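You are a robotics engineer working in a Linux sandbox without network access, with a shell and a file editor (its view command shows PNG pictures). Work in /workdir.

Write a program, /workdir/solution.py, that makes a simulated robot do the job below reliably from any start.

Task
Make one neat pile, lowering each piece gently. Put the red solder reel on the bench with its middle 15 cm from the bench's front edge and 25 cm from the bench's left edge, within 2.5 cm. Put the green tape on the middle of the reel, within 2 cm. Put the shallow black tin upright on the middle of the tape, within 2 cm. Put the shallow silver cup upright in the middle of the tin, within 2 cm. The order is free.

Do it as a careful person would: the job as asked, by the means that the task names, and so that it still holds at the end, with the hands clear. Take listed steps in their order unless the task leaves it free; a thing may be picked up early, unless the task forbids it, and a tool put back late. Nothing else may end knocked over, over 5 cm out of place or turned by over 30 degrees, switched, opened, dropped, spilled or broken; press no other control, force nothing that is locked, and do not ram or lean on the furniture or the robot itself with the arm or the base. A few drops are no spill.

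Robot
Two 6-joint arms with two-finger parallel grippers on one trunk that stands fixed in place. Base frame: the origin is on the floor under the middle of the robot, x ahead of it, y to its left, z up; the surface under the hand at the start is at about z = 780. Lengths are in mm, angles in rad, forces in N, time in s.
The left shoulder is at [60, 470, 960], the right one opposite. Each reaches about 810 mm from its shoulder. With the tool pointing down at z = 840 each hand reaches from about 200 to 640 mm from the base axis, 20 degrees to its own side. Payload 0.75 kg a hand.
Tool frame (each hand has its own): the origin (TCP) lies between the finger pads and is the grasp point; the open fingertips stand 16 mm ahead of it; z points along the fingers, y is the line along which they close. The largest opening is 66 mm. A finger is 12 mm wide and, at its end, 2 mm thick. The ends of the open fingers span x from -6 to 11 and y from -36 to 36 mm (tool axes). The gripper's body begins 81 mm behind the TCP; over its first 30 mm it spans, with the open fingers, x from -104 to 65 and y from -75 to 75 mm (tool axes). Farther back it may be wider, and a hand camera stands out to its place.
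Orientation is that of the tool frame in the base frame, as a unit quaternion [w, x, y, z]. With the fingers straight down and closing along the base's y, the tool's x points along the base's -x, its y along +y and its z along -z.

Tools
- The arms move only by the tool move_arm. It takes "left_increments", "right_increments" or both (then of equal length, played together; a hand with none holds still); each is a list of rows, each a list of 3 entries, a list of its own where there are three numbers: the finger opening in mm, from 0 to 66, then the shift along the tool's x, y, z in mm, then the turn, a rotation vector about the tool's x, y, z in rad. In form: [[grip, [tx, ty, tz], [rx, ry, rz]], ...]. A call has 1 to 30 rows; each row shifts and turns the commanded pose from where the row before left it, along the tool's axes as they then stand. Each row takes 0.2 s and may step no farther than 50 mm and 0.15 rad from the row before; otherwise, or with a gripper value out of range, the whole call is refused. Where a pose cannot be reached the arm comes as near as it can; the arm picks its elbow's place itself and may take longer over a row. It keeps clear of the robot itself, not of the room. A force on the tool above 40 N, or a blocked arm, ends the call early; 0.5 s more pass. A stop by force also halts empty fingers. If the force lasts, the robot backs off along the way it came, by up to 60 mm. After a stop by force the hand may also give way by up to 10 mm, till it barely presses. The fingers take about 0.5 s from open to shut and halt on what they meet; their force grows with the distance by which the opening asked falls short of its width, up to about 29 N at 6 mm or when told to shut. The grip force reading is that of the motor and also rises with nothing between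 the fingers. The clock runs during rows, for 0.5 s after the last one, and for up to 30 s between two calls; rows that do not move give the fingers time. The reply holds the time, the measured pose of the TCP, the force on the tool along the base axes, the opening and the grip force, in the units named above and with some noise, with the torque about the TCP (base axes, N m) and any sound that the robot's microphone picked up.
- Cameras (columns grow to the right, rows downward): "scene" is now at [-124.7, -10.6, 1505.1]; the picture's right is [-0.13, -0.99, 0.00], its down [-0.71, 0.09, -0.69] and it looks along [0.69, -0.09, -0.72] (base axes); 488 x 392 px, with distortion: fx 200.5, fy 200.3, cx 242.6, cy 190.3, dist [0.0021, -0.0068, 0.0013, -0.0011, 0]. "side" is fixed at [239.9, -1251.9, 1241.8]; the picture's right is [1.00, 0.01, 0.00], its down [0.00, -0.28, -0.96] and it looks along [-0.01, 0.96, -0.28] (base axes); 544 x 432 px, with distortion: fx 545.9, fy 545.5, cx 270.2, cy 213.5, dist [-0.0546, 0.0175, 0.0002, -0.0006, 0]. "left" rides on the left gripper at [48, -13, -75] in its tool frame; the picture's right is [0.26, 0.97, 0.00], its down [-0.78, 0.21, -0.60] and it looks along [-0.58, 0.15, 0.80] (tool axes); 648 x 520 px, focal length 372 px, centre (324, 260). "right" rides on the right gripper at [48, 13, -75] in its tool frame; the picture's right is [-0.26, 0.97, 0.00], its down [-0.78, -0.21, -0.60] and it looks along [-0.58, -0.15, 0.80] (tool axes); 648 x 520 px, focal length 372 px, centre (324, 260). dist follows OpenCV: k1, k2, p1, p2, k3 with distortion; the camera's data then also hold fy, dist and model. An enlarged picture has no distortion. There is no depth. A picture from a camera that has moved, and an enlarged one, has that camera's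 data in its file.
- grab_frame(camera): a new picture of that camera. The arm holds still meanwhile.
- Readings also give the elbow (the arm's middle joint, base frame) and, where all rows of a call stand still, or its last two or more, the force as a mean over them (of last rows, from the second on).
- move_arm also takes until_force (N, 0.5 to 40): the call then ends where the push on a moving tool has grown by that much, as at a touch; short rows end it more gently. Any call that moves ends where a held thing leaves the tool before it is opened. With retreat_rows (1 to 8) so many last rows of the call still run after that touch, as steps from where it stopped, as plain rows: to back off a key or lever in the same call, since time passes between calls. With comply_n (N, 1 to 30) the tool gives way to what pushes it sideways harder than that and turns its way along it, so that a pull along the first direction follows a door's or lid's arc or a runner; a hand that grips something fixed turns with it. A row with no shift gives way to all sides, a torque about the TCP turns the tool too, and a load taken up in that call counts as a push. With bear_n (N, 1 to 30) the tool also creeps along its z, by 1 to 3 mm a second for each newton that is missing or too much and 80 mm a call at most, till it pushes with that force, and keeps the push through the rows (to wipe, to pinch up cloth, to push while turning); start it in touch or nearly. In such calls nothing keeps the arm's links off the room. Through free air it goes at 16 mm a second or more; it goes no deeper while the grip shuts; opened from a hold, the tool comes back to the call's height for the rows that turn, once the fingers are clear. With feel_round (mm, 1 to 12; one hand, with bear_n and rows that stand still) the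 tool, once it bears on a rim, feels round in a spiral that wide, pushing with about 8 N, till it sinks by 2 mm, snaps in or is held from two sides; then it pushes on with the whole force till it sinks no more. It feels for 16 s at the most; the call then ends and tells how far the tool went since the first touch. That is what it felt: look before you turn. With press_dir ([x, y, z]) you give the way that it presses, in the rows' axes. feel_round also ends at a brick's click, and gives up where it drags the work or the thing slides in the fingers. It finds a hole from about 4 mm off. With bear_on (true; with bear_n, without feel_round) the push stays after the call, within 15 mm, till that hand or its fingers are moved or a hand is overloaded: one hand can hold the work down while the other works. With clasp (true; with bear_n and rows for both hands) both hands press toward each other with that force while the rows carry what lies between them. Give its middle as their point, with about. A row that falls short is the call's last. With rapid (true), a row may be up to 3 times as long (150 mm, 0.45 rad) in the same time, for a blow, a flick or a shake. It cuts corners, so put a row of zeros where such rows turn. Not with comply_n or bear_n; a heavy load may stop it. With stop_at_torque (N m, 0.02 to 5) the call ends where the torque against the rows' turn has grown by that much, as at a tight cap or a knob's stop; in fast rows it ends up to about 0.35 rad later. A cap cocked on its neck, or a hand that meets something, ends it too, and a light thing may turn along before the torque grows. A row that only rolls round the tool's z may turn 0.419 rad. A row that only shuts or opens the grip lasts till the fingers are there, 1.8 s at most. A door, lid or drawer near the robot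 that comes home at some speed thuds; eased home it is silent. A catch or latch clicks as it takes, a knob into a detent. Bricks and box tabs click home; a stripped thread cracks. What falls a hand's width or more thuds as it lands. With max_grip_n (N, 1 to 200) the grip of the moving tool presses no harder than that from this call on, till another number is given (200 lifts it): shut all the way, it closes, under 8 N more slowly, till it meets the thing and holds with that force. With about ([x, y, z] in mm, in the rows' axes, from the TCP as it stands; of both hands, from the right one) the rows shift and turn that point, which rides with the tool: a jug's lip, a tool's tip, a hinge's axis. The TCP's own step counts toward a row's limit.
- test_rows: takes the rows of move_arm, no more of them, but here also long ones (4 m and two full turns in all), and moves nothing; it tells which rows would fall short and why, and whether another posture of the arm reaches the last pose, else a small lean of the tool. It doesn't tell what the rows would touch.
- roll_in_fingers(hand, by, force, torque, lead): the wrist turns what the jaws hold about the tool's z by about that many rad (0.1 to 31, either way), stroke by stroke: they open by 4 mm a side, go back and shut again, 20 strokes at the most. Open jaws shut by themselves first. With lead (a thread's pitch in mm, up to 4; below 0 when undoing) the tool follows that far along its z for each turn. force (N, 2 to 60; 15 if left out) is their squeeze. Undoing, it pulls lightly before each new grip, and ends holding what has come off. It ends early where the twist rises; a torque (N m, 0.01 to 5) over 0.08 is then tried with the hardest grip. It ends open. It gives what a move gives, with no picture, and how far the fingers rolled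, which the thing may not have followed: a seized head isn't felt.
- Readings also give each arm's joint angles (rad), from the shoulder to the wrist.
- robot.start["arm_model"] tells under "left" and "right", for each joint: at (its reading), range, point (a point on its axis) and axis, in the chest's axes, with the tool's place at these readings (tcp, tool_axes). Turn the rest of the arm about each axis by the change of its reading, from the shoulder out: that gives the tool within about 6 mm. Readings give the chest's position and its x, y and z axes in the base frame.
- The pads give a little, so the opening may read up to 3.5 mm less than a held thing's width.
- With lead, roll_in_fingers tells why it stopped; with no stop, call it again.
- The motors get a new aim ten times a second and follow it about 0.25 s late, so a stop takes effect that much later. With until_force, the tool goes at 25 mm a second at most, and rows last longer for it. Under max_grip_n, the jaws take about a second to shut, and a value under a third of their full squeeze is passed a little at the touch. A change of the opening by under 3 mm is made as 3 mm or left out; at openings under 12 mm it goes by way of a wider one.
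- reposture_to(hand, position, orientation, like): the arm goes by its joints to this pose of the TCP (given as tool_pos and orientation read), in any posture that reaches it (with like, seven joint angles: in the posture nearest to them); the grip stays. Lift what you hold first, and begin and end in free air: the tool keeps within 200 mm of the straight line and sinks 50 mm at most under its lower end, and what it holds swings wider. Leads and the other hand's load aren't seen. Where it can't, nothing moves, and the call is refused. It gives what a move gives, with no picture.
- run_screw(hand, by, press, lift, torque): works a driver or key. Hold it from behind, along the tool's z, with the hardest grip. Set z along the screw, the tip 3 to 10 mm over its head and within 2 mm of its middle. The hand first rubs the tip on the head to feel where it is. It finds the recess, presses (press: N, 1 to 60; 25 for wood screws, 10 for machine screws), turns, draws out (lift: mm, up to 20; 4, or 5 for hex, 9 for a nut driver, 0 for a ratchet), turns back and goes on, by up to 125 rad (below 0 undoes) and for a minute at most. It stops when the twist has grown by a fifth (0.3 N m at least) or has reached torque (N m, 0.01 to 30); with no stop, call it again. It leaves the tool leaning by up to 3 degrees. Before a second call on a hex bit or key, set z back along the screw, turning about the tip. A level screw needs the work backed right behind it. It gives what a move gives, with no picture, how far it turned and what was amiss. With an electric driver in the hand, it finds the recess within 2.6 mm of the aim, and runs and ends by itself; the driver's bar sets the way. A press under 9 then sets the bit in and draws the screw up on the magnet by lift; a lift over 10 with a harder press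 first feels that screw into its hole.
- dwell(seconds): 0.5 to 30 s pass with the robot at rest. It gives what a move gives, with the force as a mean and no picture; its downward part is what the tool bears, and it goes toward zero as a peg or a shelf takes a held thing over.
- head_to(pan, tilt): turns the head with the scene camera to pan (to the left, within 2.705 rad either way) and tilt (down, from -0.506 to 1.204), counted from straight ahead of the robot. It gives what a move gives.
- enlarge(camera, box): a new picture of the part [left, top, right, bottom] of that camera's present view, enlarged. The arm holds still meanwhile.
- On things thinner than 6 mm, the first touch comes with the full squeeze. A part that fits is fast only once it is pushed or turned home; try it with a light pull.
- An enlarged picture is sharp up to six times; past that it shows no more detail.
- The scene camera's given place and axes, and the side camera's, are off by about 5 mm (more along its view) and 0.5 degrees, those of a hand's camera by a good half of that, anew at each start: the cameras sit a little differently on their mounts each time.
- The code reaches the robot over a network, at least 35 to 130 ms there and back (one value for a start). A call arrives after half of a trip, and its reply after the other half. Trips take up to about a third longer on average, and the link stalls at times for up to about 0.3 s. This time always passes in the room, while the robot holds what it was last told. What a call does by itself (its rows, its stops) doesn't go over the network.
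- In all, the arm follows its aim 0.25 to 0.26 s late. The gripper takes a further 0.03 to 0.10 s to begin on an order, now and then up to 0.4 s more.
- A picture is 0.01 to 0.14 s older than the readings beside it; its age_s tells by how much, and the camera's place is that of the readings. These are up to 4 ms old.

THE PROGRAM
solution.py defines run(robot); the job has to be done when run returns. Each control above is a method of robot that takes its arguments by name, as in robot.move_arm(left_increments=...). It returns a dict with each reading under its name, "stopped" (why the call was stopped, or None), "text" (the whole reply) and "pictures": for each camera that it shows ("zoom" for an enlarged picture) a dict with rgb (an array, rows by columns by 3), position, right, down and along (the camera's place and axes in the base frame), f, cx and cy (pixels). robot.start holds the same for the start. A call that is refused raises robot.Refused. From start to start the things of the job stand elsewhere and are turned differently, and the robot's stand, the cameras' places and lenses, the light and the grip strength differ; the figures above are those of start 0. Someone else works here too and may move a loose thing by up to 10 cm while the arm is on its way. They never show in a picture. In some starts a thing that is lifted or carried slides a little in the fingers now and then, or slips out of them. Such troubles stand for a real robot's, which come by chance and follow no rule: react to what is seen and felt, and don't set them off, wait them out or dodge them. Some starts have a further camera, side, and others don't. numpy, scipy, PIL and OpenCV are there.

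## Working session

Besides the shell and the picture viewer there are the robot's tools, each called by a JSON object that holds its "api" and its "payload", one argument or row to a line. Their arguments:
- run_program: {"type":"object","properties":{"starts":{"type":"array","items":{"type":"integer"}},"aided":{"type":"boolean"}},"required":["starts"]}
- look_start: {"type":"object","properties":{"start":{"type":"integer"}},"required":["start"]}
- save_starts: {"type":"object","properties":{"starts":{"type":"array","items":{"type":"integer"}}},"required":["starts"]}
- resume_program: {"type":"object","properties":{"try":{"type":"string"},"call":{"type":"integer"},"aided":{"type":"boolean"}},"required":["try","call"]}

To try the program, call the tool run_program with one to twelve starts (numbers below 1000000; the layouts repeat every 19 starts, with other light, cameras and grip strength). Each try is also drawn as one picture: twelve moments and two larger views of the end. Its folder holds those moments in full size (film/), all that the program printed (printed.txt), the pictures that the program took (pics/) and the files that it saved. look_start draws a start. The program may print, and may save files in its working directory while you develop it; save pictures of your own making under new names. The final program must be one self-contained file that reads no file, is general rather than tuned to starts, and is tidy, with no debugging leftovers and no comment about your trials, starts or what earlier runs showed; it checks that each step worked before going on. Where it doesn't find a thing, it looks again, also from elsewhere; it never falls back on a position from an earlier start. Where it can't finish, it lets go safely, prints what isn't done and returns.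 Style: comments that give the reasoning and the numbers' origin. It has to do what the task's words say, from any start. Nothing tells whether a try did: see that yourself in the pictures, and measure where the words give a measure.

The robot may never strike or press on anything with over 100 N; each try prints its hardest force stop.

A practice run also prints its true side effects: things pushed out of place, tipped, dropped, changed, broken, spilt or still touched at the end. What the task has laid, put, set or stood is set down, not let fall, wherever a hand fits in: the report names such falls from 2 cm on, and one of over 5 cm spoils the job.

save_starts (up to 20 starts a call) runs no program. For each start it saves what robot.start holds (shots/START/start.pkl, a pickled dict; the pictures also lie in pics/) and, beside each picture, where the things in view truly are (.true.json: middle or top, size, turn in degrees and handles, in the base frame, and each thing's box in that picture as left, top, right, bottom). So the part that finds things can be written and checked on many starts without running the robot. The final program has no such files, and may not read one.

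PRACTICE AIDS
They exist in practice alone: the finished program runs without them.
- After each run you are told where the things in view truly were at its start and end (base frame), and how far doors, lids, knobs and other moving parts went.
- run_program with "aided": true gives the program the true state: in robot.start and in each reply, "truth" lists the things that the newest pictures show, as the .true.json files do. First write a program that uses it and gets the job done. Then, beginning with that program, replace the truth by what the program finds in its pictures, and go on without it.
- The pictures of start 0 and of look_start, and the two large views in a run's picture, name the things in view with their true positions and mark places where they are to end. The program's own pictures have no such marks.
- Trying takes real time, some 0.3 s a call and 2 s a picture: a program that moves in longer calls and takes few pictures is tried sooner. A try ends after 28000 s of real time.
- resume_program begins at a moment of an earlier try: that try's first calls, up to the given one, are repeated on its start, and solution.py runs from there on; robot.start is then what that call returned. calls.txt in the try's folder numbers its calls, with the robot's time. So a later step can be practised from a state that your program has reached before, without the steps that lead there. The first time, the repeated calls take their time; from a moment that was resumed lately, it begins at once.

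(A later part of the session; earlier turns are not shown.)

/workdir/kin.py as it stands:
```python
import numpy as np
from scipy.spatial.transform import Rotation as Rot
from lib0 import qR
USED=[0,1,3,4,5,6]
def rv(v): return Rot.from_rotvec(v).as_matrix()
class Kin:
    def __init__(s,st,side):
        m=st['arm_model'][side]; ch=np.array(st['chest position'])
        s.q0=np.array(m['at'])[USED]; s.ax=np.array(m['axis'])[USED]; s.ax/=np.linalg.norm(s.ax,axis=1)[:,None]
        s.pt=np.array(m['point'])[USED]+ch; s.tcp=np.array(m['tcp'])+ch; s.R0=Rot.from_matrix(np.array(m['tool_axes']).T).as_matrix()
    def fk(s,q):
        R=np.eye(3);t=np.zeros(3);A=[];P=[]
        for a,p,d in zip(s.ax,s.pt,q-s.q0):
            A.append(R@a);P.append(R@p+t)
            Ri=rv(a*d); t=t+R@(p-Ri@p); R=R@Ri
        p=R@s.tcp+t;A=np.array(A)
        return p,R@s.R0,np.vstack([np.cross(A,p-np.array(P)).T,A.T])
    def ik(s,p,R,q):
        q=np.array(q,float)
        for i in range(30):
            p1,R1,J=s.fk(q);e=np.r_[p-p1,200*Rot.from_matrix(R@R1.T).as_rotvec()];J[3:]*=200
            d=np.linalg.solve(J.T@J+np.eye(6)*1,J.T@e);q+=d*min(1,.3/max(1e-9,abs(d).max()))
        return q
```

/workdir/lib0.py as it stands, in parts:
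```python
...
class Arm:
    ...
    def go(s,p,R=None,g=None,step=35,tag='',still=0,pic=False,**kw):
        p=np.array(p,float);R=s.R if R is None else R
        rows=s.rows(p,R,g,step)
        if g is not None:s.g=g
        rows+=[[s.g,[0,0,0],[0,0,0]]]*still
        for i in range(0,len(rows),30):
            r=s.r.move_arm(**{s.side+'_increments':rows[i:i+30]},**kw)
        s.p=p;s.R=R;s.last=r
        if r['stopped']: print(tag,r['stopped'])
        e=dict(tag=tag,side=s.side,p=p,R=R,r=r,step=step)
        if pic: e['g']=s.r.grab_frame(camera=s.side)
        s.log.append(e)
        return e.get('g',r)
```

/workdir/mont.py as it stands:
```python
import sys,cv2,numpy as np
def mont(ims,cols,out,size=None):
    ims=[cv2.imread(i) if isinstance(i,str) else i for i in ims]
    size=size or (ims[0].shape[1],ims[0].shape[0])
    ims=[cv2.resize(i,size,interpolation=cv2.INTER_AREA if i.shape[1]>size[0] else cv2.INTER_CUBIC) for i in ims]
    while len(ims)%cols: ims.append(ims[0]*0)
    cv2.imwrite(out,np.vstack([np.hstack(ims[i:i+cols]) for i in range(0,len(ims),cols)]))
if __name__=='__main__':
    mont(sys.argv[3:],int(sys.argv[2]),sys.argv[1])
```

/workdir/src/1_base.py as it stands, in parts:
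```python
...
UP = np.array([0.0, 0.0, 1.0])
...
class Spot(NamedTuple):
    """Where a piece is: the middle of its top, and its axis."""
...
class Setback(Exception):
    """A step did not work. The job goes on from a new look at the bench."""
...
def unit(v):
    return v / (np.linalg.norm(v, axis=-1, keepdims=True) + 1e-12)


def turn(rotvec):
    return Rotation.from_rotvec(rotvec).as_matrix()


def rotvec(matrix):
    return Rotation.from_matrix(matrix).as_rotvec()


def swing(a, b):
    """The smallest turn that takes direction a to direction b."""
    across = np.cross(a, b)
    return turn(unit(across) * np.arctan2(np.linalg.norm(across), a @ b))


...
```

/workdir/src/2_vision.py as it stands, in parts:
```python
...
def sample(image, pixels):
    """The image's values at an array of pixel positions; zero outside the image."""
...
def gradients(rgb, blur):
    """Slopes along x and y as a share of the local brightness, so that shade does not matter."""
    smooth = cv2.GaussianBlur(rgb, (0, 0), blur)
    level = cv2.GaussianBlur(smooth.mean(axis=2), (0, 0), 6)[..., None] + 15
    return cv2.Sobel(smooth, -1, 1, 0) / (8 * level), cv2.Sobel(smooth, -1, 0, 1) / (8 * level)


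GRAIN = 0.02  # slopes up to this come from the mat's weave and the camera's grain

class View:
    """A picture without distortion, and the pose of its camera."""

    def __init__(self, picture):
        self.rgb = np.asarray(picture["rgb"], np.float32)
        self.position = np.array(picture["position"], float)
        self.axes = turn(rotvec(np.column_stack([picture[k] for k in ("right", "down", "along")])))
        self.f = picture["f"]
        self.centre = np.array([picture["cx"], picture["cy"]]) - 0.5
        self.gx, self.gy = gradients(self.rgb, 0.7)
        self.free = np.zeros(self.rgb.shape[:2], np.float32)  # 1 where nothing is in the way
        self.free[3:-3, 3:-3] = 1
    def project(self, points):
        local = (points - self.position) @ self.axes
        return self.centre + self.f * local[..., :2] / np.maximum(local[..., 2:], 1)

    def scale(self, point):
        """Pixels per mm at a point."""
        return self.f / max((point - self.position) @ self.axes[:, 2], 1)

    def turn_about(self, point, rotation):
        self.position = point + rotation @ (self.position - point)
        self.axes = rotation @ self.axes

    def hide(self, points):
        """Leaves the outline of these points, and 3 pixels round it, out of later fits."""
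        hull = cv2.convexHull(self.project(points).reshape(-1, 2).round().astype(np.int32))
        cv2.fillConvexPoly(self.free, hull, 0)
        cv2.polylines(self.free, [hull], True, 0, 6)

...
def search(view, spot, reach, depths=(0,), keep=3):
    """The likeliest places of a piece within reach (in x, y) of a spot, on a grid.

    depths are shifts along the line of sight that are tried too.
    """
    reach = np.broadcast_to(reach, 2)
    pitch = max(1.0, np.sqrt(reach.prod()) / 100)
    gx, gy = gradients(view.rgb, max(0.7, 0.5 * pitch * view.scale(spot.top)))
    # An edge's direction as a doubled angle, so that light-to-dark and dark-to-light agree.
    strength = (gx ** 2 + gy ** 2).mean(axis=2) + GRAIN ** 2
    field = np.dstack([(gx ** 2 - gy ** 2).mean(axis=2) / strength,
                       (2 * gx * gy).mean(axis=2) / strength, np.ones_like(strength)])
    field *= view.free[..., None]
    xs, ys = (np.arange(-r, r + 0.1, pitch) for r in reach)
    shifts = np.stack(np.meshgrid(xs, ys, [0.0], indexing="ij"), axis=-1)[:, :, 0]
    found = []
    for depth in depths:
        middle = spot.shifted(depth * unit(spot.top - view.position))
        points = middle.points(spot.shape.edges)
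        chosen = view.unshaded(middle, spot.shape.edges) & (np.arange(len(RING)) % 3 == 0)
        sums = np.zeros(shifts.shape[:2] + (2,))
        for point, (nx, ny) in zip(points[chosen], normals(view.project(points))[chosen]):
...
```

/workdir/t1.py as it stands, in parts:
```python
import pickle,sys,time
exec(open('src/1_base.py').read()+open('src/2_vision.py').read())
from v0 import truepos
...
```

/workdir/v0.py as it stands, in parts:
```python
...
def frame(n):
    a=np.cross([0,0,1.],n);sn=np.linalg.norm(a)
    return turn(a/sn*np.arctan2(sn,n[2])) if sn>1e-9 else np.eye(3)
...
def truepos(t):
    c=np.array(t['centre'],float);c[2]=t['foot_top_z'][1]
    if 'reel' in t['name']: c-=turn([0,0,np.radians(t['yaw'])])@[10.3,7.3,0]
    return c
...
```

View /workdir/pics/a.png

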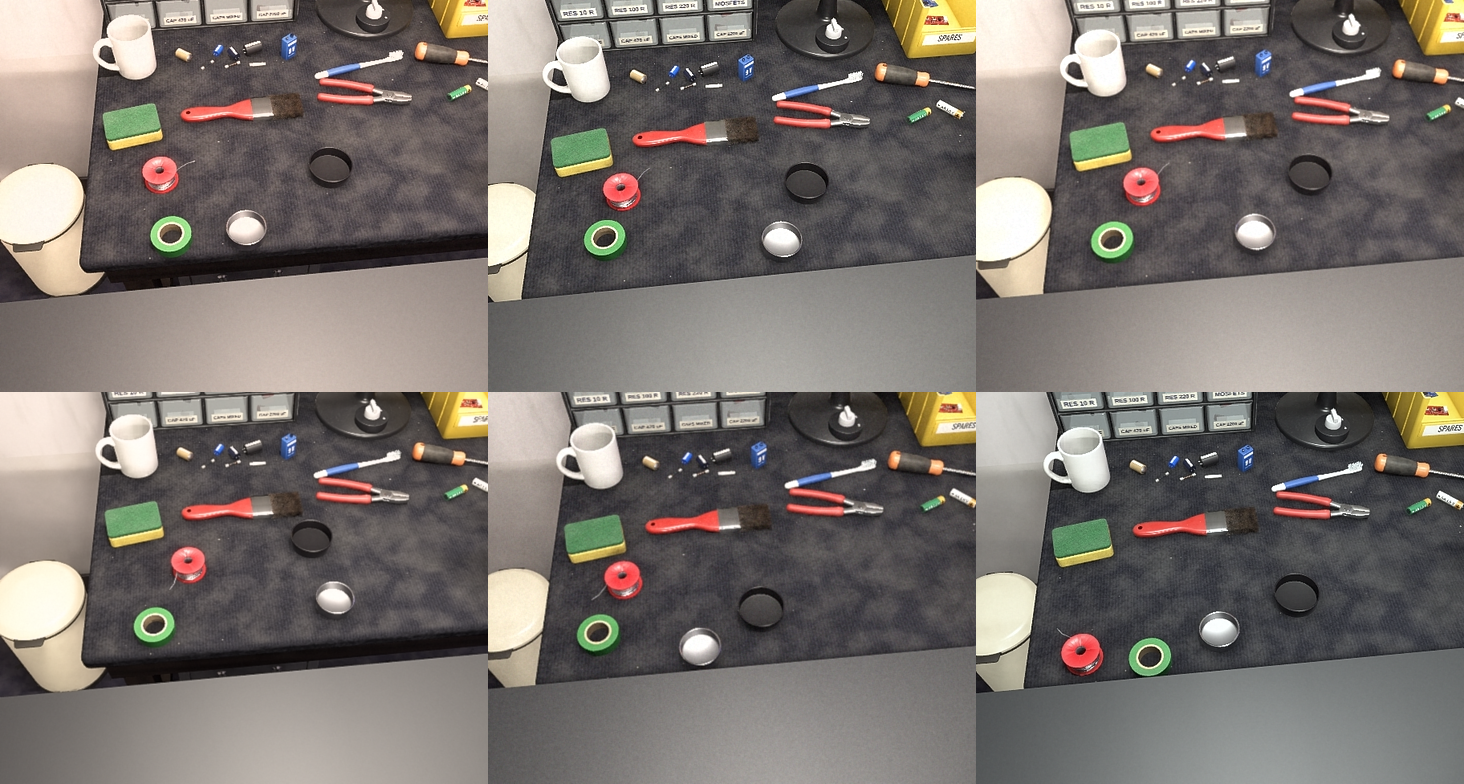

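View /workdir/pics/b.png

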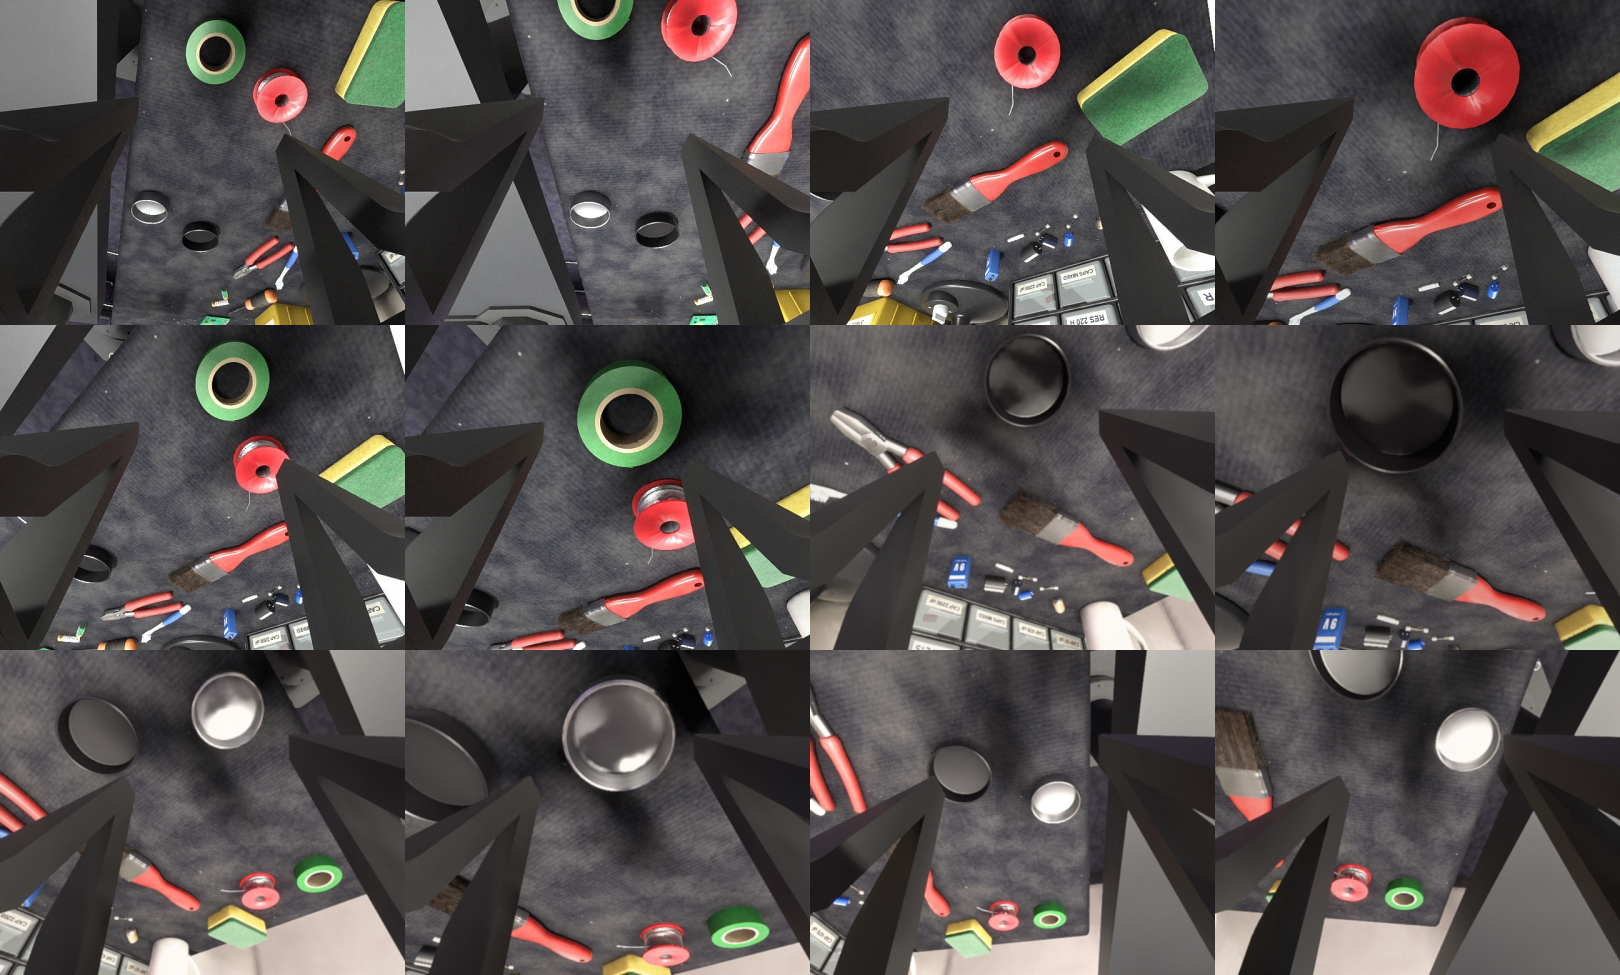

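```bash
cd /workdir && python3 - <<'E'
import pickle,numpy as np
np.set_printoptions(suppress=True,linewidth=200,precision=1)
from kin import *
st,log=pickle.load(open('runs/004_start2/log.pkl','rb'))
e=[e for e in log if 'side' in e and 'g' in e][3]
print({k:v for k,v in e['r'].items() if k.startswith('left') or k in('t','stopped')})
print({k:v for k,v in e['g']['pictures']['left'].items() if k!='rgb'})
print({k:v for k,v in st['pictures']['scene'].items() if k!='rgb'})
print(e['g']['truth'][0])
for side in('left','right'):
    K=Kin(st,side);prev=None;n=0
    for e in log:
        if e.get('side')!=side: continue
        q=np.array(e['r'][side+'_joint angles'])[USED];qc=K.ik(e['p'],e['R'],q)
        if prev is not None and n<27: print(side[0],e['tag'][:10].ljust(10),'dq',1e3*(q-prev),'lag',1e3*(qc-q))
        prev=q;n+=1
E
```

```text
{'stopped': None, 't': 15.3, 'left_tool_pos': [383.5, 104.9, 897.9], 'left_orientation': [0.006, 0.411, 0.912, -0.003], 'left_contact_force': [2.5, -3.9, 7.1], 'left_mean force': [3.65, -3.02, 6.36], 'left_torque': [0.33, 0.31, -0.04], 'left_width': 66.0, 'left_gripper_force': 0.0, 'left_joint angles': [0.846, 0.517, 0.0, 1.37, 0.0, 1.241, -0.002], 'left_elbow': [193.0, 319.8, 1190.9], "left joints allow a turn about the tool's z of": [2.967, -2.967]}
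{'position': array([341.7, 133. , 971.6]), 'right': array([ 0.6,  0.8, -0. ]), 'down': array([ 0.7, -0.4,  0.6]), 'along': array([ 0.5, -0.3, -0.8]), 'f': 372.5, 'cx': 324.0, 'cy': 260.0, 'age_s': 0.072}
{'position': array([-135.2,   15. , 1491.7]), 'right': array([ 0.2, -1. ,  0. ]), 'down': array([-0.8, -0.2, -0.6]), 'along': array([ 0.6,  0.1, -0.8]), 'f': 203.6, 'cx': 242.6, 'cy': 190.3, 'fy': 203.5, 'dist': array([ 0., -0.,  0., -0.,  0.]), 'model': 'radial', 'age_s': 0.072}
{'name': 'reel of solder wire', 'centre': [377.0, 110.0, 794.0], 'size': [76.0, 70.0, 28.0], 'yaw': -90.0, 'tilt': 0, 'foot_top_z': [780.0, 808.0]}
l edge       dq [ 494.  260. -190.  -11.  -89. -566.] lag [  0.2  20.2 -13.1   1.5  -2.6  -9.5]
l edge       dq [  24.  194. -170.    0.  -25. -307.] lag [  3.   20.3 -17.    1.3   2.   -5.6]
l reel of so dq [-148.  126. -162.    0.   35.  892.] lag [-0.7 11.5 -4.8  2.  -0.2  1.7]
l reel of so dq [   1.   91.    7.    2. -106.    5.] lag [ 2.1  9.8 13.2 -0.  -8.4  0.5]
l reel of so dq [  30.   33.   86.   -2. -117.   32.] lag [  3.3  10.8  12.5   2.  -10.8  -0.3]
l reel of so dq [  0.   0.   3.   4.  14. 563.] lag [ 2.8 -7.7  5.3 -1.5 -2.2  7.4]
l reel of so dq [ -45. -147.  272.    0. -405. -610.] lag [ -3.5 -27.6  13.5   7.5 -10.3 -11.4]
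l small reel dq [-11.  -2.   0.   8.   0. -16.] lag [  0.5 -18.    1.    2.5  -5.3  -4.2]
l small reel dq [-5.  0. -5.  2.  0. -7.] lag [ -1.3 -10.3  -6.7   3.5  -0.2  -5.9]
l small reel dq [ -7.   0. -10.   4.   2.  -9.] lag [-1.1 -2.5 -9.6  2.4  3.1 -5.5]
l small reel dq [4. 0. 0. 0. 0. 4.] lag [  1.7 -10.3   3.3  -0.5  -2.2  -0.9]
l small reel dq [ 5.  0.  5. -4. -2.  7.] lag [  3.5 -18.   11.    0.5  -5.3   0.8]
l small reel dq [ 9. -1. 12. -3. -5. 10.] lag [  1.5 -24.6  11.5   0.5  -5.3  -0.4]
l small reel dq [ -4. -11.  18.   0.  -5.  -3.] lag [ -2.6 -23.8  10.2   4.2  -6.7  -7.9]
l small reel dq [ -9. -10.  19.   5.  -9. -11.] lag [ -1.9 -23.9   7.7   3.   -4.   -7.8]
l small reel dq [ 4.  0.  0. -2.  0.  4.] lag [  2.4 -13.8  -8.8   1.2   2.3  -0.9]
l small reel dq [ 10.   0. -14.  -3.   5.  12.] lag [  0.5  -3.6 -11.5   0.5   3.7  -2.4]
l small reel dq [  0.   0. -14.   0.  30.   0.] lag [  0.5 -20.2  -9.    0.2   1.9  -2. ]
l small reel dq [  0. -12. -16.   0.  29.   2.] lag [  0.5 -24.1  -5.7  -0.1   1.4  -3.6]
l small reel dq [  0. -18.  -9.  -2.  27.   0.] lag [  0.5 -21.2 -10.4   1.7   3.2  -3.2]
l small reel dq [  0.   0.   0.   2. -20.   0.] lag [ 0.5 -6.1  3.3 -0.1 -5.6 -3.6]
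l small reel dq [  0.   0.   7.   0. -28.   0.] lag [ 0.5  9.8  9.   0.2 -6.1 -4. ]
l small reel dq [  0.  11.  14.   0. -29.  -2.] lag [ 0.5 15.4  6.5  0.5 -5.3 -2.4]
l            dq [  0. -37. -50.  -2. 132.   3.] lag [  0.5 -22.8 -12.2   1.2   6.6  -3.6]
l insulating dq [173. -96.  21. -10. 358.  56.] lag [  3.6 -23.    5.2   3.    6.4   1. ]
l insulating dq [ -65.    0.  127.    1. -155.  -64.] lag [-3.4 10.2 13.6  1.9 -7.2 -6.9]
r black part dq [ 778.  490. -321.   -8. -179.   22.] lag [ 2.  11.5 -7.8 -1.9 -1.2 -2.3]
r black part dq [   2.   44.   97.   -2. -152.    0.] lag [  3.2  12.5  10.9   0.1 -10.    0.9]
r black part dq [  54.   96.    7.    0. -103.   49.] lag [ 1.1 12.9  6.8  0.1 -6.3  3.8]
r black part dq [-19.  24. -61.   0.  44. 332.] lag [-2.1 10.7 -7.9  0.4  3.6  4.3]
r black part dq [ -63. -181.  311.   21. -411. -430.] lag [ -4.  -16.7   4.2   4.4   0.4  -3.8]
r small blac dq [-11.   0.   0.   5.   0. -10.] lag [-0.5 -8.5 -7.8  3.   4.4 -3.8]
r small blac dq [ -5.   0. -10.   2.   4.  -9.] lag [ -2.8  -0.3 -10.    4.5   4.6  -4.6]
r small blac dq [ -5.   0. -14.   3.   5.  -9.] lag [-5.   7.9 -8.3  5.   3.9 -5.1]
r small blac dq [0. 0. 0. 0. 0. 4.] lag [ 2.2 -0.3  4.   1.5 -0.4  0.4]
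r small blac dq [ 7.  0. 10. -1. -3. 10.] lag [ 2.5 -8.5  6.2 -1.  -1.6  0.2]
r small blac dq [ 9.  0. 11. -6. -2. 13.] lag [  1.  -16.7   7.2   1.4  -3.6  -2.8]
r small blac dq [10. -2.  0. -5. -2. 14.] lag [ 1.6 -5.8 -6.   0.8  2.4 -2. ]
r small blac dq [  9.   0. -11.  -5.   0.  12.] lag [ 3.1  3.2 -8.4  0.4  6.7  0.4]
r small blac dq [-5.  0.  0.  2.  0. -9.] lag [-2.4 -5.8  5.   3.8  2.4 -5. ]
r small blac dq [-11.   0.  11.   7.  -3. -16.] lag [ -2.  -14.7   7.2   2.4   1.4  -3.8]
r small blac dq [ -2. -15.   1.   0.  29.  -1.] lag [ -0.  -20.   -5.8   1.3   4.6  -1.4]
r small blac dq [  0. -20.  -8.   0.  30.   0.] lag [ -0.  -19.4 -10.8   0.3   7.1  -0.2]
r small blac dq [  0. -19. -16.   0.  33.   0.] lag [ -0.  -18.7  -9.   -0.6   6.6   1. ]
r small blac dq [  0.   0.   0.   0. -24.   0.] lag [-0.  -0.4  5.2  0.3 -1.9 -0.2]
r small blac dq [  0.   5.  12.   0. -32.   0.] lag [-0.  14.   6.2  1.3 -2.4 -1.4]
r small blac dq [  0.  21.  11.   0. -33.  -2.] lag [-0.  13.3  7.2  2.4 -1.6 -0.8]
r            dq [  0. -63. -55.  -2. 155.   3.] lag [ -0.  -15.5  -8.5  -0.1   5.8   2. ]
r tip cleane dq [ 308.   35. -192.  -26.  430.   28.] lag [ 9.6 13.3 -8.7  5.   3.8  6.9]
r tip cleane dq [  33.   75.   63.    0. -147.   32.] lag [10.2 14.4  4.2  5.1 -1.2  8.4]
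r tip cleane dq [   0.   74.   42.    0. -117.    0.] lag [10.  15.3  5.8  5.1 -2.7  8.3]
r tip cleane dq [-16.  38. -85.   0.  60.  57.] lag [ 0.6 11.7 -5.3  5.1 -1.   2.5]
```

```bash
cd /workdir && df -h . | tail -1 && python3 - <<'E'
import re
s=open('src/2_vision.py').read()
old=s[s.index("    gx, gy = gradients(view.rgb, max(0.7, 0.5 * pitch"):s.index("    xs, ys = (np.arange(-r")]
s=s.replace(old,"""    field = edge_field(view.rgb, max(0.7, 0.5 * pitch * view.scale(spot.top)))
    field = np.dstack([field * view.free[..., None], view.free])
""")
s=s.replace('''grain


class View:''','''grain


def edge_field(rgb, blur):
    """Each edge's direction as a doubled angle, so that light-to-dark and dark-to-light agree."""
    gx, gy = gradients(rgb, blur)
    strength = (gx ** 2 + gy ** 2).mean(axis=2, keepdims=True) + GRAIN ** 2
    return np.dstack([(gx ** 2 - gy ** 2).mean(axis=2), (2 * gx * gy).mean(axis=2)]) / strength


class View:''')
open('src/2_vision.py','w').write(s)
E
cat > src/3_arm.py <<'E'


# ---------------------------------------------------------------- arms

JOINTS = [0, 1, 3, 4, 5, 6]  # the readings also list a third joint, which is fixed
FULL_OPENING = 66.0
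TIP = np.array([2.5, 0.0, 16.0])  # the middle of the fingertips in the tool frame
WRIST = np.array([-2.5, 0.0, -216.0])  # from the fingertips, by the arm model
# A finger as measured in the hand pictures, with y counted outward from its pad: four edges
# that show well, and the corners of two convex parts that cover it.
FINGER_EDGES = np.array([[(7.7, 0, 16.2), (-2, -0.2, 15.7)], [(7.7, 0, 16.2), (15.5, 4.2, -24)],
                         [(-2, -0.2, 15.7), (-14, 3, -19)], [(7.7, 1.7, 16.2), (16, 18, -24)]])
FINGER_PARTS = (np.array([(8, -0.5, 17), (8, 2, 17), (-2.5, -0.5, 16.5), (-2.5, 2, 16.5),
                          (19.5, 5, -40), (20, 25, -40), (-22, 4, -40), (-28, 5, -60)]),
                np.array([(19.5, 5, -40), (20, 25, -40), (34, 5, -52), (34, 25, -52),
                          (-22, 4, -40), (-28, 5, -60), (20, 5, -66), (20, 30, -66)]))


def both_fingers(points, opening):
    return [(points + [0, opening / 2, 0]) * [1, side, 1] for side in (-1, 1)]


def hand_axes(heading, lean=0.0):
    """Fingers down, the camera looking toward heading and the fingertips leant that way."""
    return turn(heading * UP) @ np.diag([-1.0, 1.0, -1.0]) @ turn([0, -lean, 0])


class Arm:
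    """An arm with its hand and camera.

    Places are in the arm's own frame: that of its readings, with the hand's true slant put
    in. It differs from the head camera's frame by `offset`, which changes slowly with posture.
    """

    def __init__(self, robot, side):
        self.robot, self.side = robot, side
        model, chest = robot.start["arm_model"][side], np.array(robot.start["chest position"])
        self.model = (np.array(model["at"])[JOINTS], unit(np.array(model["axis"])[JOINTS]),
                      np.array(model["point"])[JOINTS] + chest, np.array(model["tcp"]) + chest,
                      turn(rotvec(np.transpose(model["tool_axes"]))))
        self.shoulder = self.model[2][1]
        self.joints = self.model[0]
        self.read(robot.start)
        self.aim, self.grip = (self.tcp, self.read_axes), FULL_OPENING
        # Friction leaves each joint behind its aim by sag + drag * its way of moving.
        # These are typical values from the readings; every free move corrects them.
        self.sag = np.array([0, -5, 0, 0, -1, 0]) * 1e-3
        self.usual_drag = np.array([2.5, 17, 9, 2.5, 5, 4]) * 1e-3
        self.drag = self.usual_drag.copy()
        self.slant = np.eye(3)      # true against read axes, as seen along the arm
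        self.mount = np.zeros(3)    # the camera's true against its given place, tool frame
        self.offset = np.zeros(3)
        self.held = None            # the piece in the fingers, in the tool frame

    def read(self, reply):
        w, x, y, z = reply[self.side + "_orientation"]
        self.read_axes = Rotation.from_quat([x, y, z, w]).as_matrix()
        self.tcp = np.array(reply[self.side + "_tool_pos"], float)
        self.opening = reply[self.side + "_width"]
        self.joints = self.joints_for(self.tcp, self.read_axes, self.joints)

    def pose_at(self, joints):
        """The TCP's place and axes at these joint angles, and the Jacobian."""
        zeros, axes, points, tcp, tool = self.model
        spin, shift, lines = np.eye(3), np.zeros(3), []
        for axis, point, angle in zip(axes, points, joints - zeros):
            lines.append((spin @ axis, spin @ point + shift))
            own = turn(axis * angle)
            spin, shift = spin @ own, shift + spin @ (point - own @ point)
        tcp = spin @ tcp + shift
        return tcp, spin @ tool, np.array([[*np.cross(a, tcp - p), *a] for a, p in lines]).T

    def joints_for(self, tcp, axes, joints):
        weights = np.array([1, 1, 1, 200, 200, 200])  # a turn counts by the hand's length
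        for _ in range(30):
            now, now_axes, jacobian = self.pose_at(joints)
            miss = weights * np.concatenate([tcp - now, rotvec(axes @ now_axes.T)])
            if np.abs(miss).max() < 0.01:
                break
            jacobian *= weights[:, None]
            step = np.linalg.solve(jacobian.T @ jacobian + np.eye(6), jacobian.T @ miss)
            joints = joints + step / max(1, np.abs(step).max() / 0.3)
        return joints

    def heading(self, point):
        x, y, _ = point - self.shoulder
        return np.arctan2(y, x)

    def levelling(self, point):
        """The turn from read to true axes for a hand at this point."""
        along_arm = turn(self.heading(point) * UP)
        return along_arm @ self.slant @ along_arm.T

    @property
    def axes(self):
        return self.levelling(self.tcp) @ self.read_axes

    @property
    def tip(self):
        return self.tcp + self.axes @ TIP

    def overreach(self, tip, axes):
        """How far the wrist would be beyond 592 mm; the arm is straight at 606."""
        return np.linalg.norm(tip + axes @ WRIST - self.shoulder) - 592

    def move(self, tip, axes, opening=None, pace=28.0, free=True):
        """Takes the fingertips to a pose along a straight line, at most pace mm a row.

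        Each joint is aimed ahead by what its friction will keep back. free says that nothing
        is touched, so that what is missed in the end tells about that friction.
        """
        tip = tip - max(self.overreach(tip, axes), 0) * unit(tip + axes @ WRIST - self.shoulder)
        tcp = tip - axes @ TIP
        shift, twist = tcp - self.tcp, rotvec(self.levelling(tcp).T @ axes @ self.read_axes.T)
        # Starting and stopping softly makes the middle rows 1.5 times the mean.
        count = int(1.5 * max(np.linalg.norm(shift) / pace, np.linalg.norm(twist) / 0.1)) + 1
        path = [self.joints]
        for s in np.arange(1, count + 1) / count:
            s = s * s * (3 - 2 * s)
            path.append(self.joints_for(self.tcp + s * shift, turn(s * twist) @ self.read_axes,
                                        path[-1]))
        ways = np.clip(np.diff(path, axis=0) * count / 7e-4, -1, 1)  # readings show 0.7 mrad
        self.grip = self.grip if opening is None else opening
        self.send(path + self.sag + self.drag * np.vstack([ways[:1], ways]))
        if free:
            miss = (path[-1] - self.joints) * (ways[-1] * (path[-1] - path[0]) >= 0)
            self.sag = self.sag + 0.55 * miss
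            self.drag = np.clip(self.drag + 0.25 * miss * ways[-1],
                                0.5 * self.usual_drag, 1.7 * self.usual_drag)

    def send(self, aims):
        """Runs through these joint angles, and rests for a row."""
        rows = []
        for joints in aims:
            tcp, axes, _ = self.pose_at(joints)
            shift, twist = tcp - self.aim[0], rotvec(self.aim[1].T @ axes)
            parts = int(max(np.linalg.norm(shift) / 48, np.linalg.norm(twist) / 0.145)) + 1
            rows += [[self.grip, ((shift / parts) @ self.aim[1] @ turn(twist * i / parts)).tolist(),
                      (twist / parts).tolist()] for i in range(parts)]
            self.aim = (tcp, axes)
        self.play(rows + [[self.grip, [0, 0, 0], [0, 0, 0]]])

    def play(self, rows):
        for first in range(0, len(rows), 30):
            reply = self.robot.move_arm(**{self.side + "_increments": rows[first:first + 30]})
            self.read(reply)
            if reply["stopped"]:
                self.aim = (self.tcp, self.read_axes)
                raise Setback(f"the {self.side} arm stopped: {reply['stopped']}")

    def settle(self, tip, axes, within=1.5, **how):
        """Moves, and makes up for what is missed."""
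        for _ in range(4):
            self.move(tip, axes, **how)
            if np.linalg.norm(self.tip - tip) < within:
                break
        note('  settle', _, self.tip - tip)  #DEV

    def set_grip(self, opening):
        """Moves the fingers alone, with the joints' aims eased so that they press on nothing."""
        self.send([self.joints + self.sag])
        self.grip = opening
        self.play([[opening, [0, 0, 0], [0, 0, 0]]] * 3)

    def to_hand(self, spot):
        return Spot(spot.shape, (spot.top - self.tcp) @ self.axes, spot.axis @ self.axes)

    def from_hand(self, spot):
        return Spot(spot.shape, self.tcp + self.axes @ spot.top, self.axes @ spot.axis)

    def snap(self):
        """A picture from the hand, with its camera's pose in the tool frame."""
        view = View(self.robot.grab_frame(camera=self.side)["pictures"][self.side])
        view.position = (view.position - self.tcp) @ self.read_axes + self.mount
        view.axes = self.read_axes.T @ view.axes
        return view

    def look(self):
        """A picture from the hand in the arm's frame, with the fingers left out."""
        view = self.snap()
        for part in FINGER_PARTS:
            for finger in both_fingers(part, self.opening):
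                view.hide(finger)
        view.position, view.axes = self.tcp + self.axes @ view.position, self.axes @ view.axes
        return view

    def calibrate(self, views):
        """Finds where the camera sits, from the open fingers before changing backgrounds."""
        share = np.linspace(0.05, 0.95, 30)[:, None]
        ends = np.concatenate(both_fingers(FINGER_EDGES, FULL_OPENING))
        points = ends[:, :1] + share * (ends[:, 1:] - ends[:, :1])
        dx, dy = unit(np.diff(views[0].project(ends), axis=1)).transpose(2, 0, 1)
        doubled = np.stack([dy * dy - dx * dx, -2 * dx * dy], axis=-1)

        def misfit(shifts, field):
            pixels = views[0].project(points - shifts[..., None, None, :])
            return -(sample(field, pixels) * doubled).mean(axis=(-1, -2, -3))

        coarse, fine = (np.mean([edge_field(view.rgb, blur) for view in views], axis=0)
                        for blur in (1.5, 0.7))
        grid = np.mgrid[-9:9.1, -9:9.1, -9:9.1].reshape(3, -1).T  # three times the stated error
        first = grid[np.argmin(misfit(grid, coarse))]
        near = first + grid / 6
        self.mount = self.mount + near[np.argmin(misfit(near, fine))]

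    def level_by(self, view, spot):
        """Learns the hand's slant from a piece that stands level, and rights view and piece."""
        fix, along_arm = swing(spot.axis, UP), turn(self.heading(self.tcp) * UP)
        self.slant = along_arm.T @ fix @ along_arm @ self.slant
        view.turn_about(self.tcp, fix)
        return Spot(spot.shape, self.tcp + fix @ (spot.top - self.tcp))
E
cat > t2.py <<'E'
import pickle,sys,time
exec(''.join(open('src/'+f).read() for f in('1_base.py','2_vision.py','3_arm.py')))
from mont import mont
np.set_printoptions(suppress=True,linewidth=200,precision=1)
ims=[];rng=np.random.default_rng(0)
for s in (1,2,4,6,10,13):
    st,log=pickle.load(open(f'runs/004_start{s}/log.pkl','rb'))
    class Rb: start=st
    for side in('left','right'):
        A=Arm(Rb,side);vs=[]
        for e in log:
            if e.get('side')==side and 'g' in e and not e['tag'].startswith('small'):
                A.read(e['r']);Rb.grab_frame=lambda camera:e['g'];vs.append(A.snap())
        out=[]
        for sub in (vs,vs[0::4],vs[1::4],vs[2::4],vs[:1],vs[-1:]):
            A.mount=np.zeros(3);t0=time.time();A.calibrate(sub);out.append(A.mount)
        print(s,side,*out,round(time.time()-t0,2))
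        A.mount=out[0];v=A.look();im=(255*(v.rgb[...,::-1]/255)**.6).astype(np.uint8)
        c,_=cv2.findContours((v.free>0).astype(np.uint8),cv2.RETR_LIST,cv2.CHAIN_APPROX_NONE);im=im.copy();cv2.drawContours(im,c,-1,(0,255,255),1);ims.append(im)
mont(ims[:6],3,'pics/a.png',(486,390))
E
python3 t2.py
```

```text
/dev/vda        252G  2.1G   80G   3% /
1 left [-1.8 -0.3  2.7] [-1.8 -0.3  2.7] [-2.  -0.7  2. ] [-2.   0.3  2.5] [-1.8 -0.3  2.8] [-2.   0.   2.8] 0.47Traceback (most recent call last):
  File "/workdir/t2.py", line 18, in <module>
    A.mount=out[0];v=A.look();im=(255*(v.rgb[...,::-1]/255)**.6).astype(np.uint8)
                     ~~~~~~^^
  File "<string>", line 511, in look
  File "<string>", line 504, in snap
KeyError: 'left'
```

View /workdir/pics/a.png

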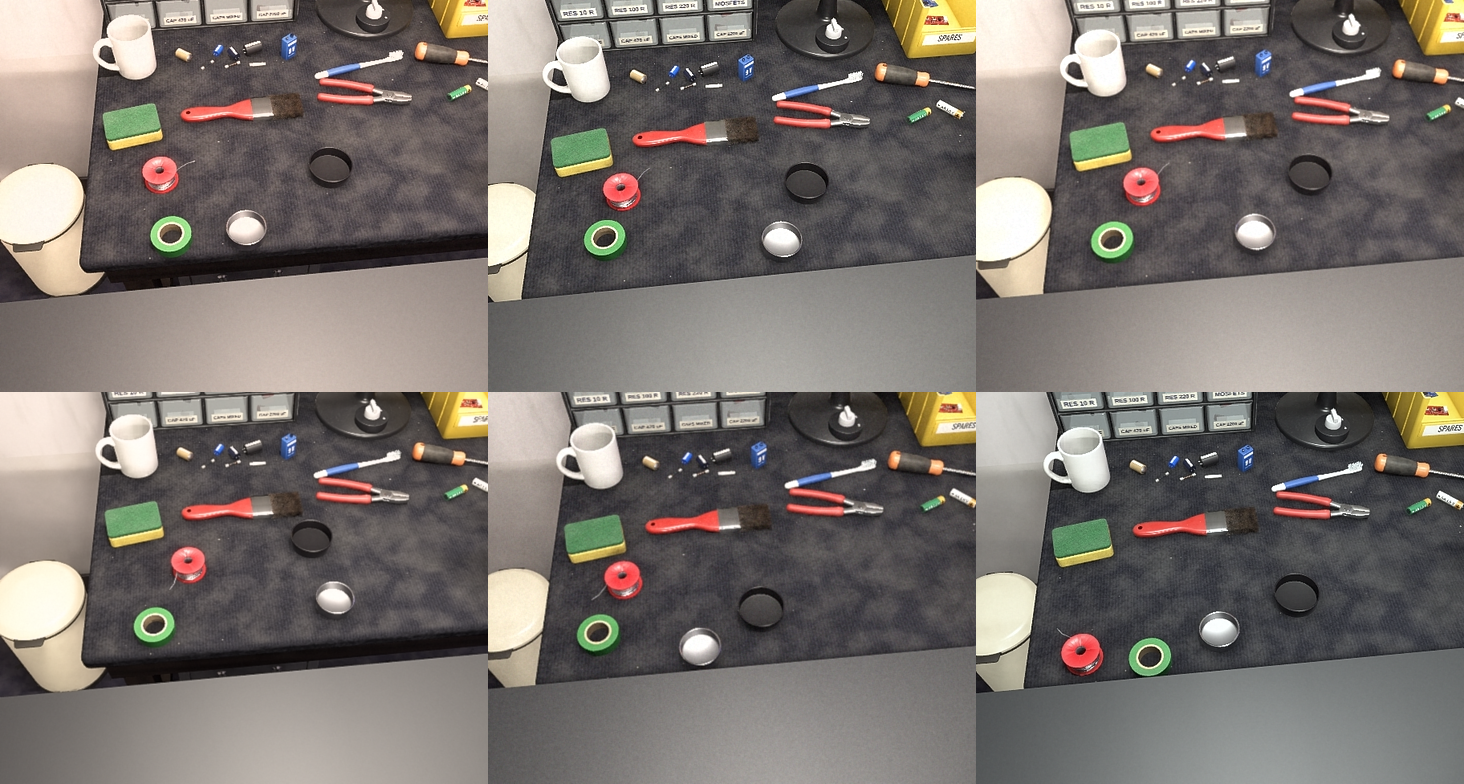

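```bash
cd /workdir && sed -i "s/lambda camera:e\['g'\]/lambda camera,e=e:e['g']/" t2.py && python3 t2.py
```

```text
1 left [-1.8 -0.3  2.7] [-1.8 -0.3  2.7] [-2.  -0.7  2. ] [-2.   0.3  2.5] [-1.8 -0.3  2.8] [-2.   0.   2.8] 0.49
1 right [-2.8  0.  -0.8] [-2.8  0.  -0.8] [-2.8  0.  -0.5] [-2.7  0.2 -0.3] [-2.8  0.  -0.8] [-2.5  0.7 -0.2] 0.41
2 left [ 1.2 -4.8 -2.8] [ 1.2 -4.8 -2.8] [ 1.2 -4.8 -3.2] [ 1.7 -4.3 -3. ] [ 1.2 -4.8 -2.8] [ 1.5 -4.5 -2.8] 0.49
2 right [-5.2 -3.7  4.7] [-5.2 -3.7  4.7] [-5.3 -3.7  4.5] [-5.3 -3.5  4.2] [-5.2 -3.7  4.8] [-4.5 -3.3  3.5] 0.44
4 left [-1.8  1.2  1.8] [-1.7  1.2  1.5] [-1.8  1.   2. ] [-1.7  0.5  1.5] [-1.7  1.   1.5] [-1.8  0.5  2.2] 0.46
4 right [ 1.7  1.3 -3.5] [ 1.7  1.3 -3.3] [ 1.7  1.3 -3.5] [ 1.3  1.5 -3.5] [ 1.5  1.3 -2.7] [ 2.2  0.5 -3. ] 0.45
6 left [-2.   0.8  1.8] [-2.   0.8  1.8] [-2.   0.7  1.5] [-2.3  0.7  1.8] [-2.2  0.8  2.3] [-2.5  0.3  2.2] 0.35
6 right [ 0.5  0.2 -0.8] [ 0.5  0.2 -0.8] [ 0.2  0.8 -0.8] [ 0.7  0.7 -0.7] [ 0.5  0.2 -0.8] [-0.2  0.3 -0.8] 0.37
10 left [ 0.8  2.7 -0.2] [ 0.8  2.7 -0.2] [ 1.2  2.5 -1.3] [-0.3  2.7 -0.3] [0.8 2.7 0. ] [ 0.3  2.8 -0.2] 0.55
10 right [ 2.7 -0.2  0.8] [ 2.8 -0.2  0.5] [ 2.5 -0.2  1. ] [ 3.2 -0.3  0.8] [ 2.8 -0.2  0.7] [ 2.3 -0.2  0.8] 0.36
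13 left [ 1.3 -0.5  1. ] [ 1.3 -0.5  1. ] [ 1.2 -0.7  0.8] [ 1.5 -0.3  1. ] [ 1.3 -0.5  1. ] [ 1.2 -0.3  1. ] 0.41
13 right [ 3.5 -1.  -2.5] [ 3.5 -0.8 -2.5] [ 3.2 -0.8 -2.5] [ 3.3 -1.  -2.7] [ 3.5 -0.8 -2.5] [ 3.7 -0.3 -3. ] 0.46
```

View /workdir/pics/a.png

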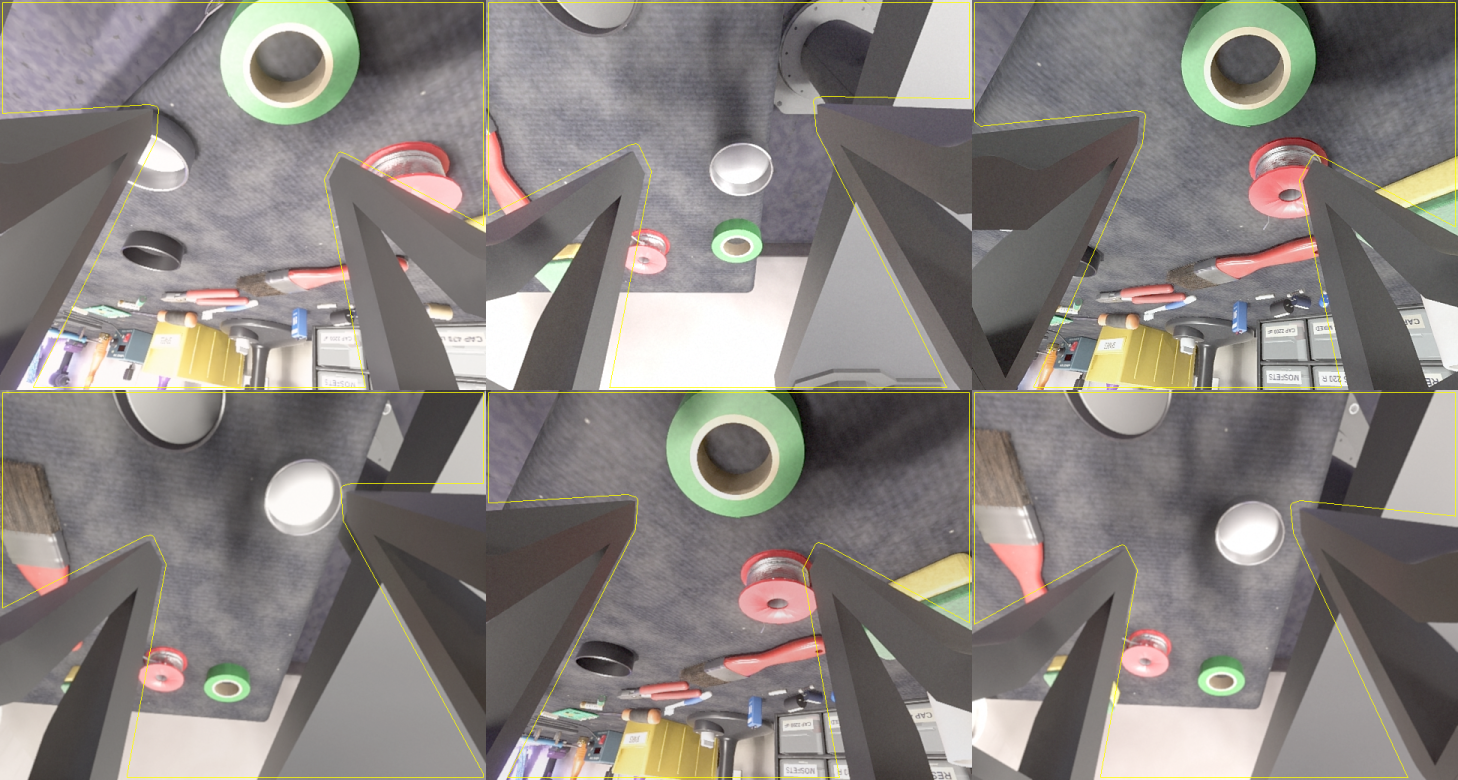

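```bash
cd /workdir && ls start0/pics shots/0 shots/0/pics; grep -il goal -r start0 shots/0 runs/004_start1 --include=*.json --include=*.txt; cat start0/pics/000_scene.json | head -50; python3 - <<'E'
import json
from v0 import truepos
for t in json.load(open('shots/0/pics/000_scene.true.json')):
    if 'reel' in str(t): print(t); print(truepos(t))
E
```

```text
shots/0:
pics
start.pkl

shots/0/pics:
000_left.json
000_left.png
000_left.true.json
000_right.json
000_right.png
000_right.true.json
000_scene.json
000_scene.png
000_scene.true.json
000_side.json
000_side.png
000_side.true.json

start0/pics:
000_left.json
000_left.png
000_right.json
000_right.png
000_scene.json
000_scene.png
000_side.json
000_side.png
{"position": [-124.7, -10.6, 1505.1], "right": [-0.1285, -0.9917, 0.0], "down": [-0.7136, 0.0924, -0.6944], "along": [0.6886, -0.0892, -0.7196], "f": 200.5, "cx": 242.6, "cy": 190.3, "fy": 200.3, "dist": [0.0021, -0.0068, 0.0013, -0.0011, 0], "model": "radial", "age_s": 0.046}
```

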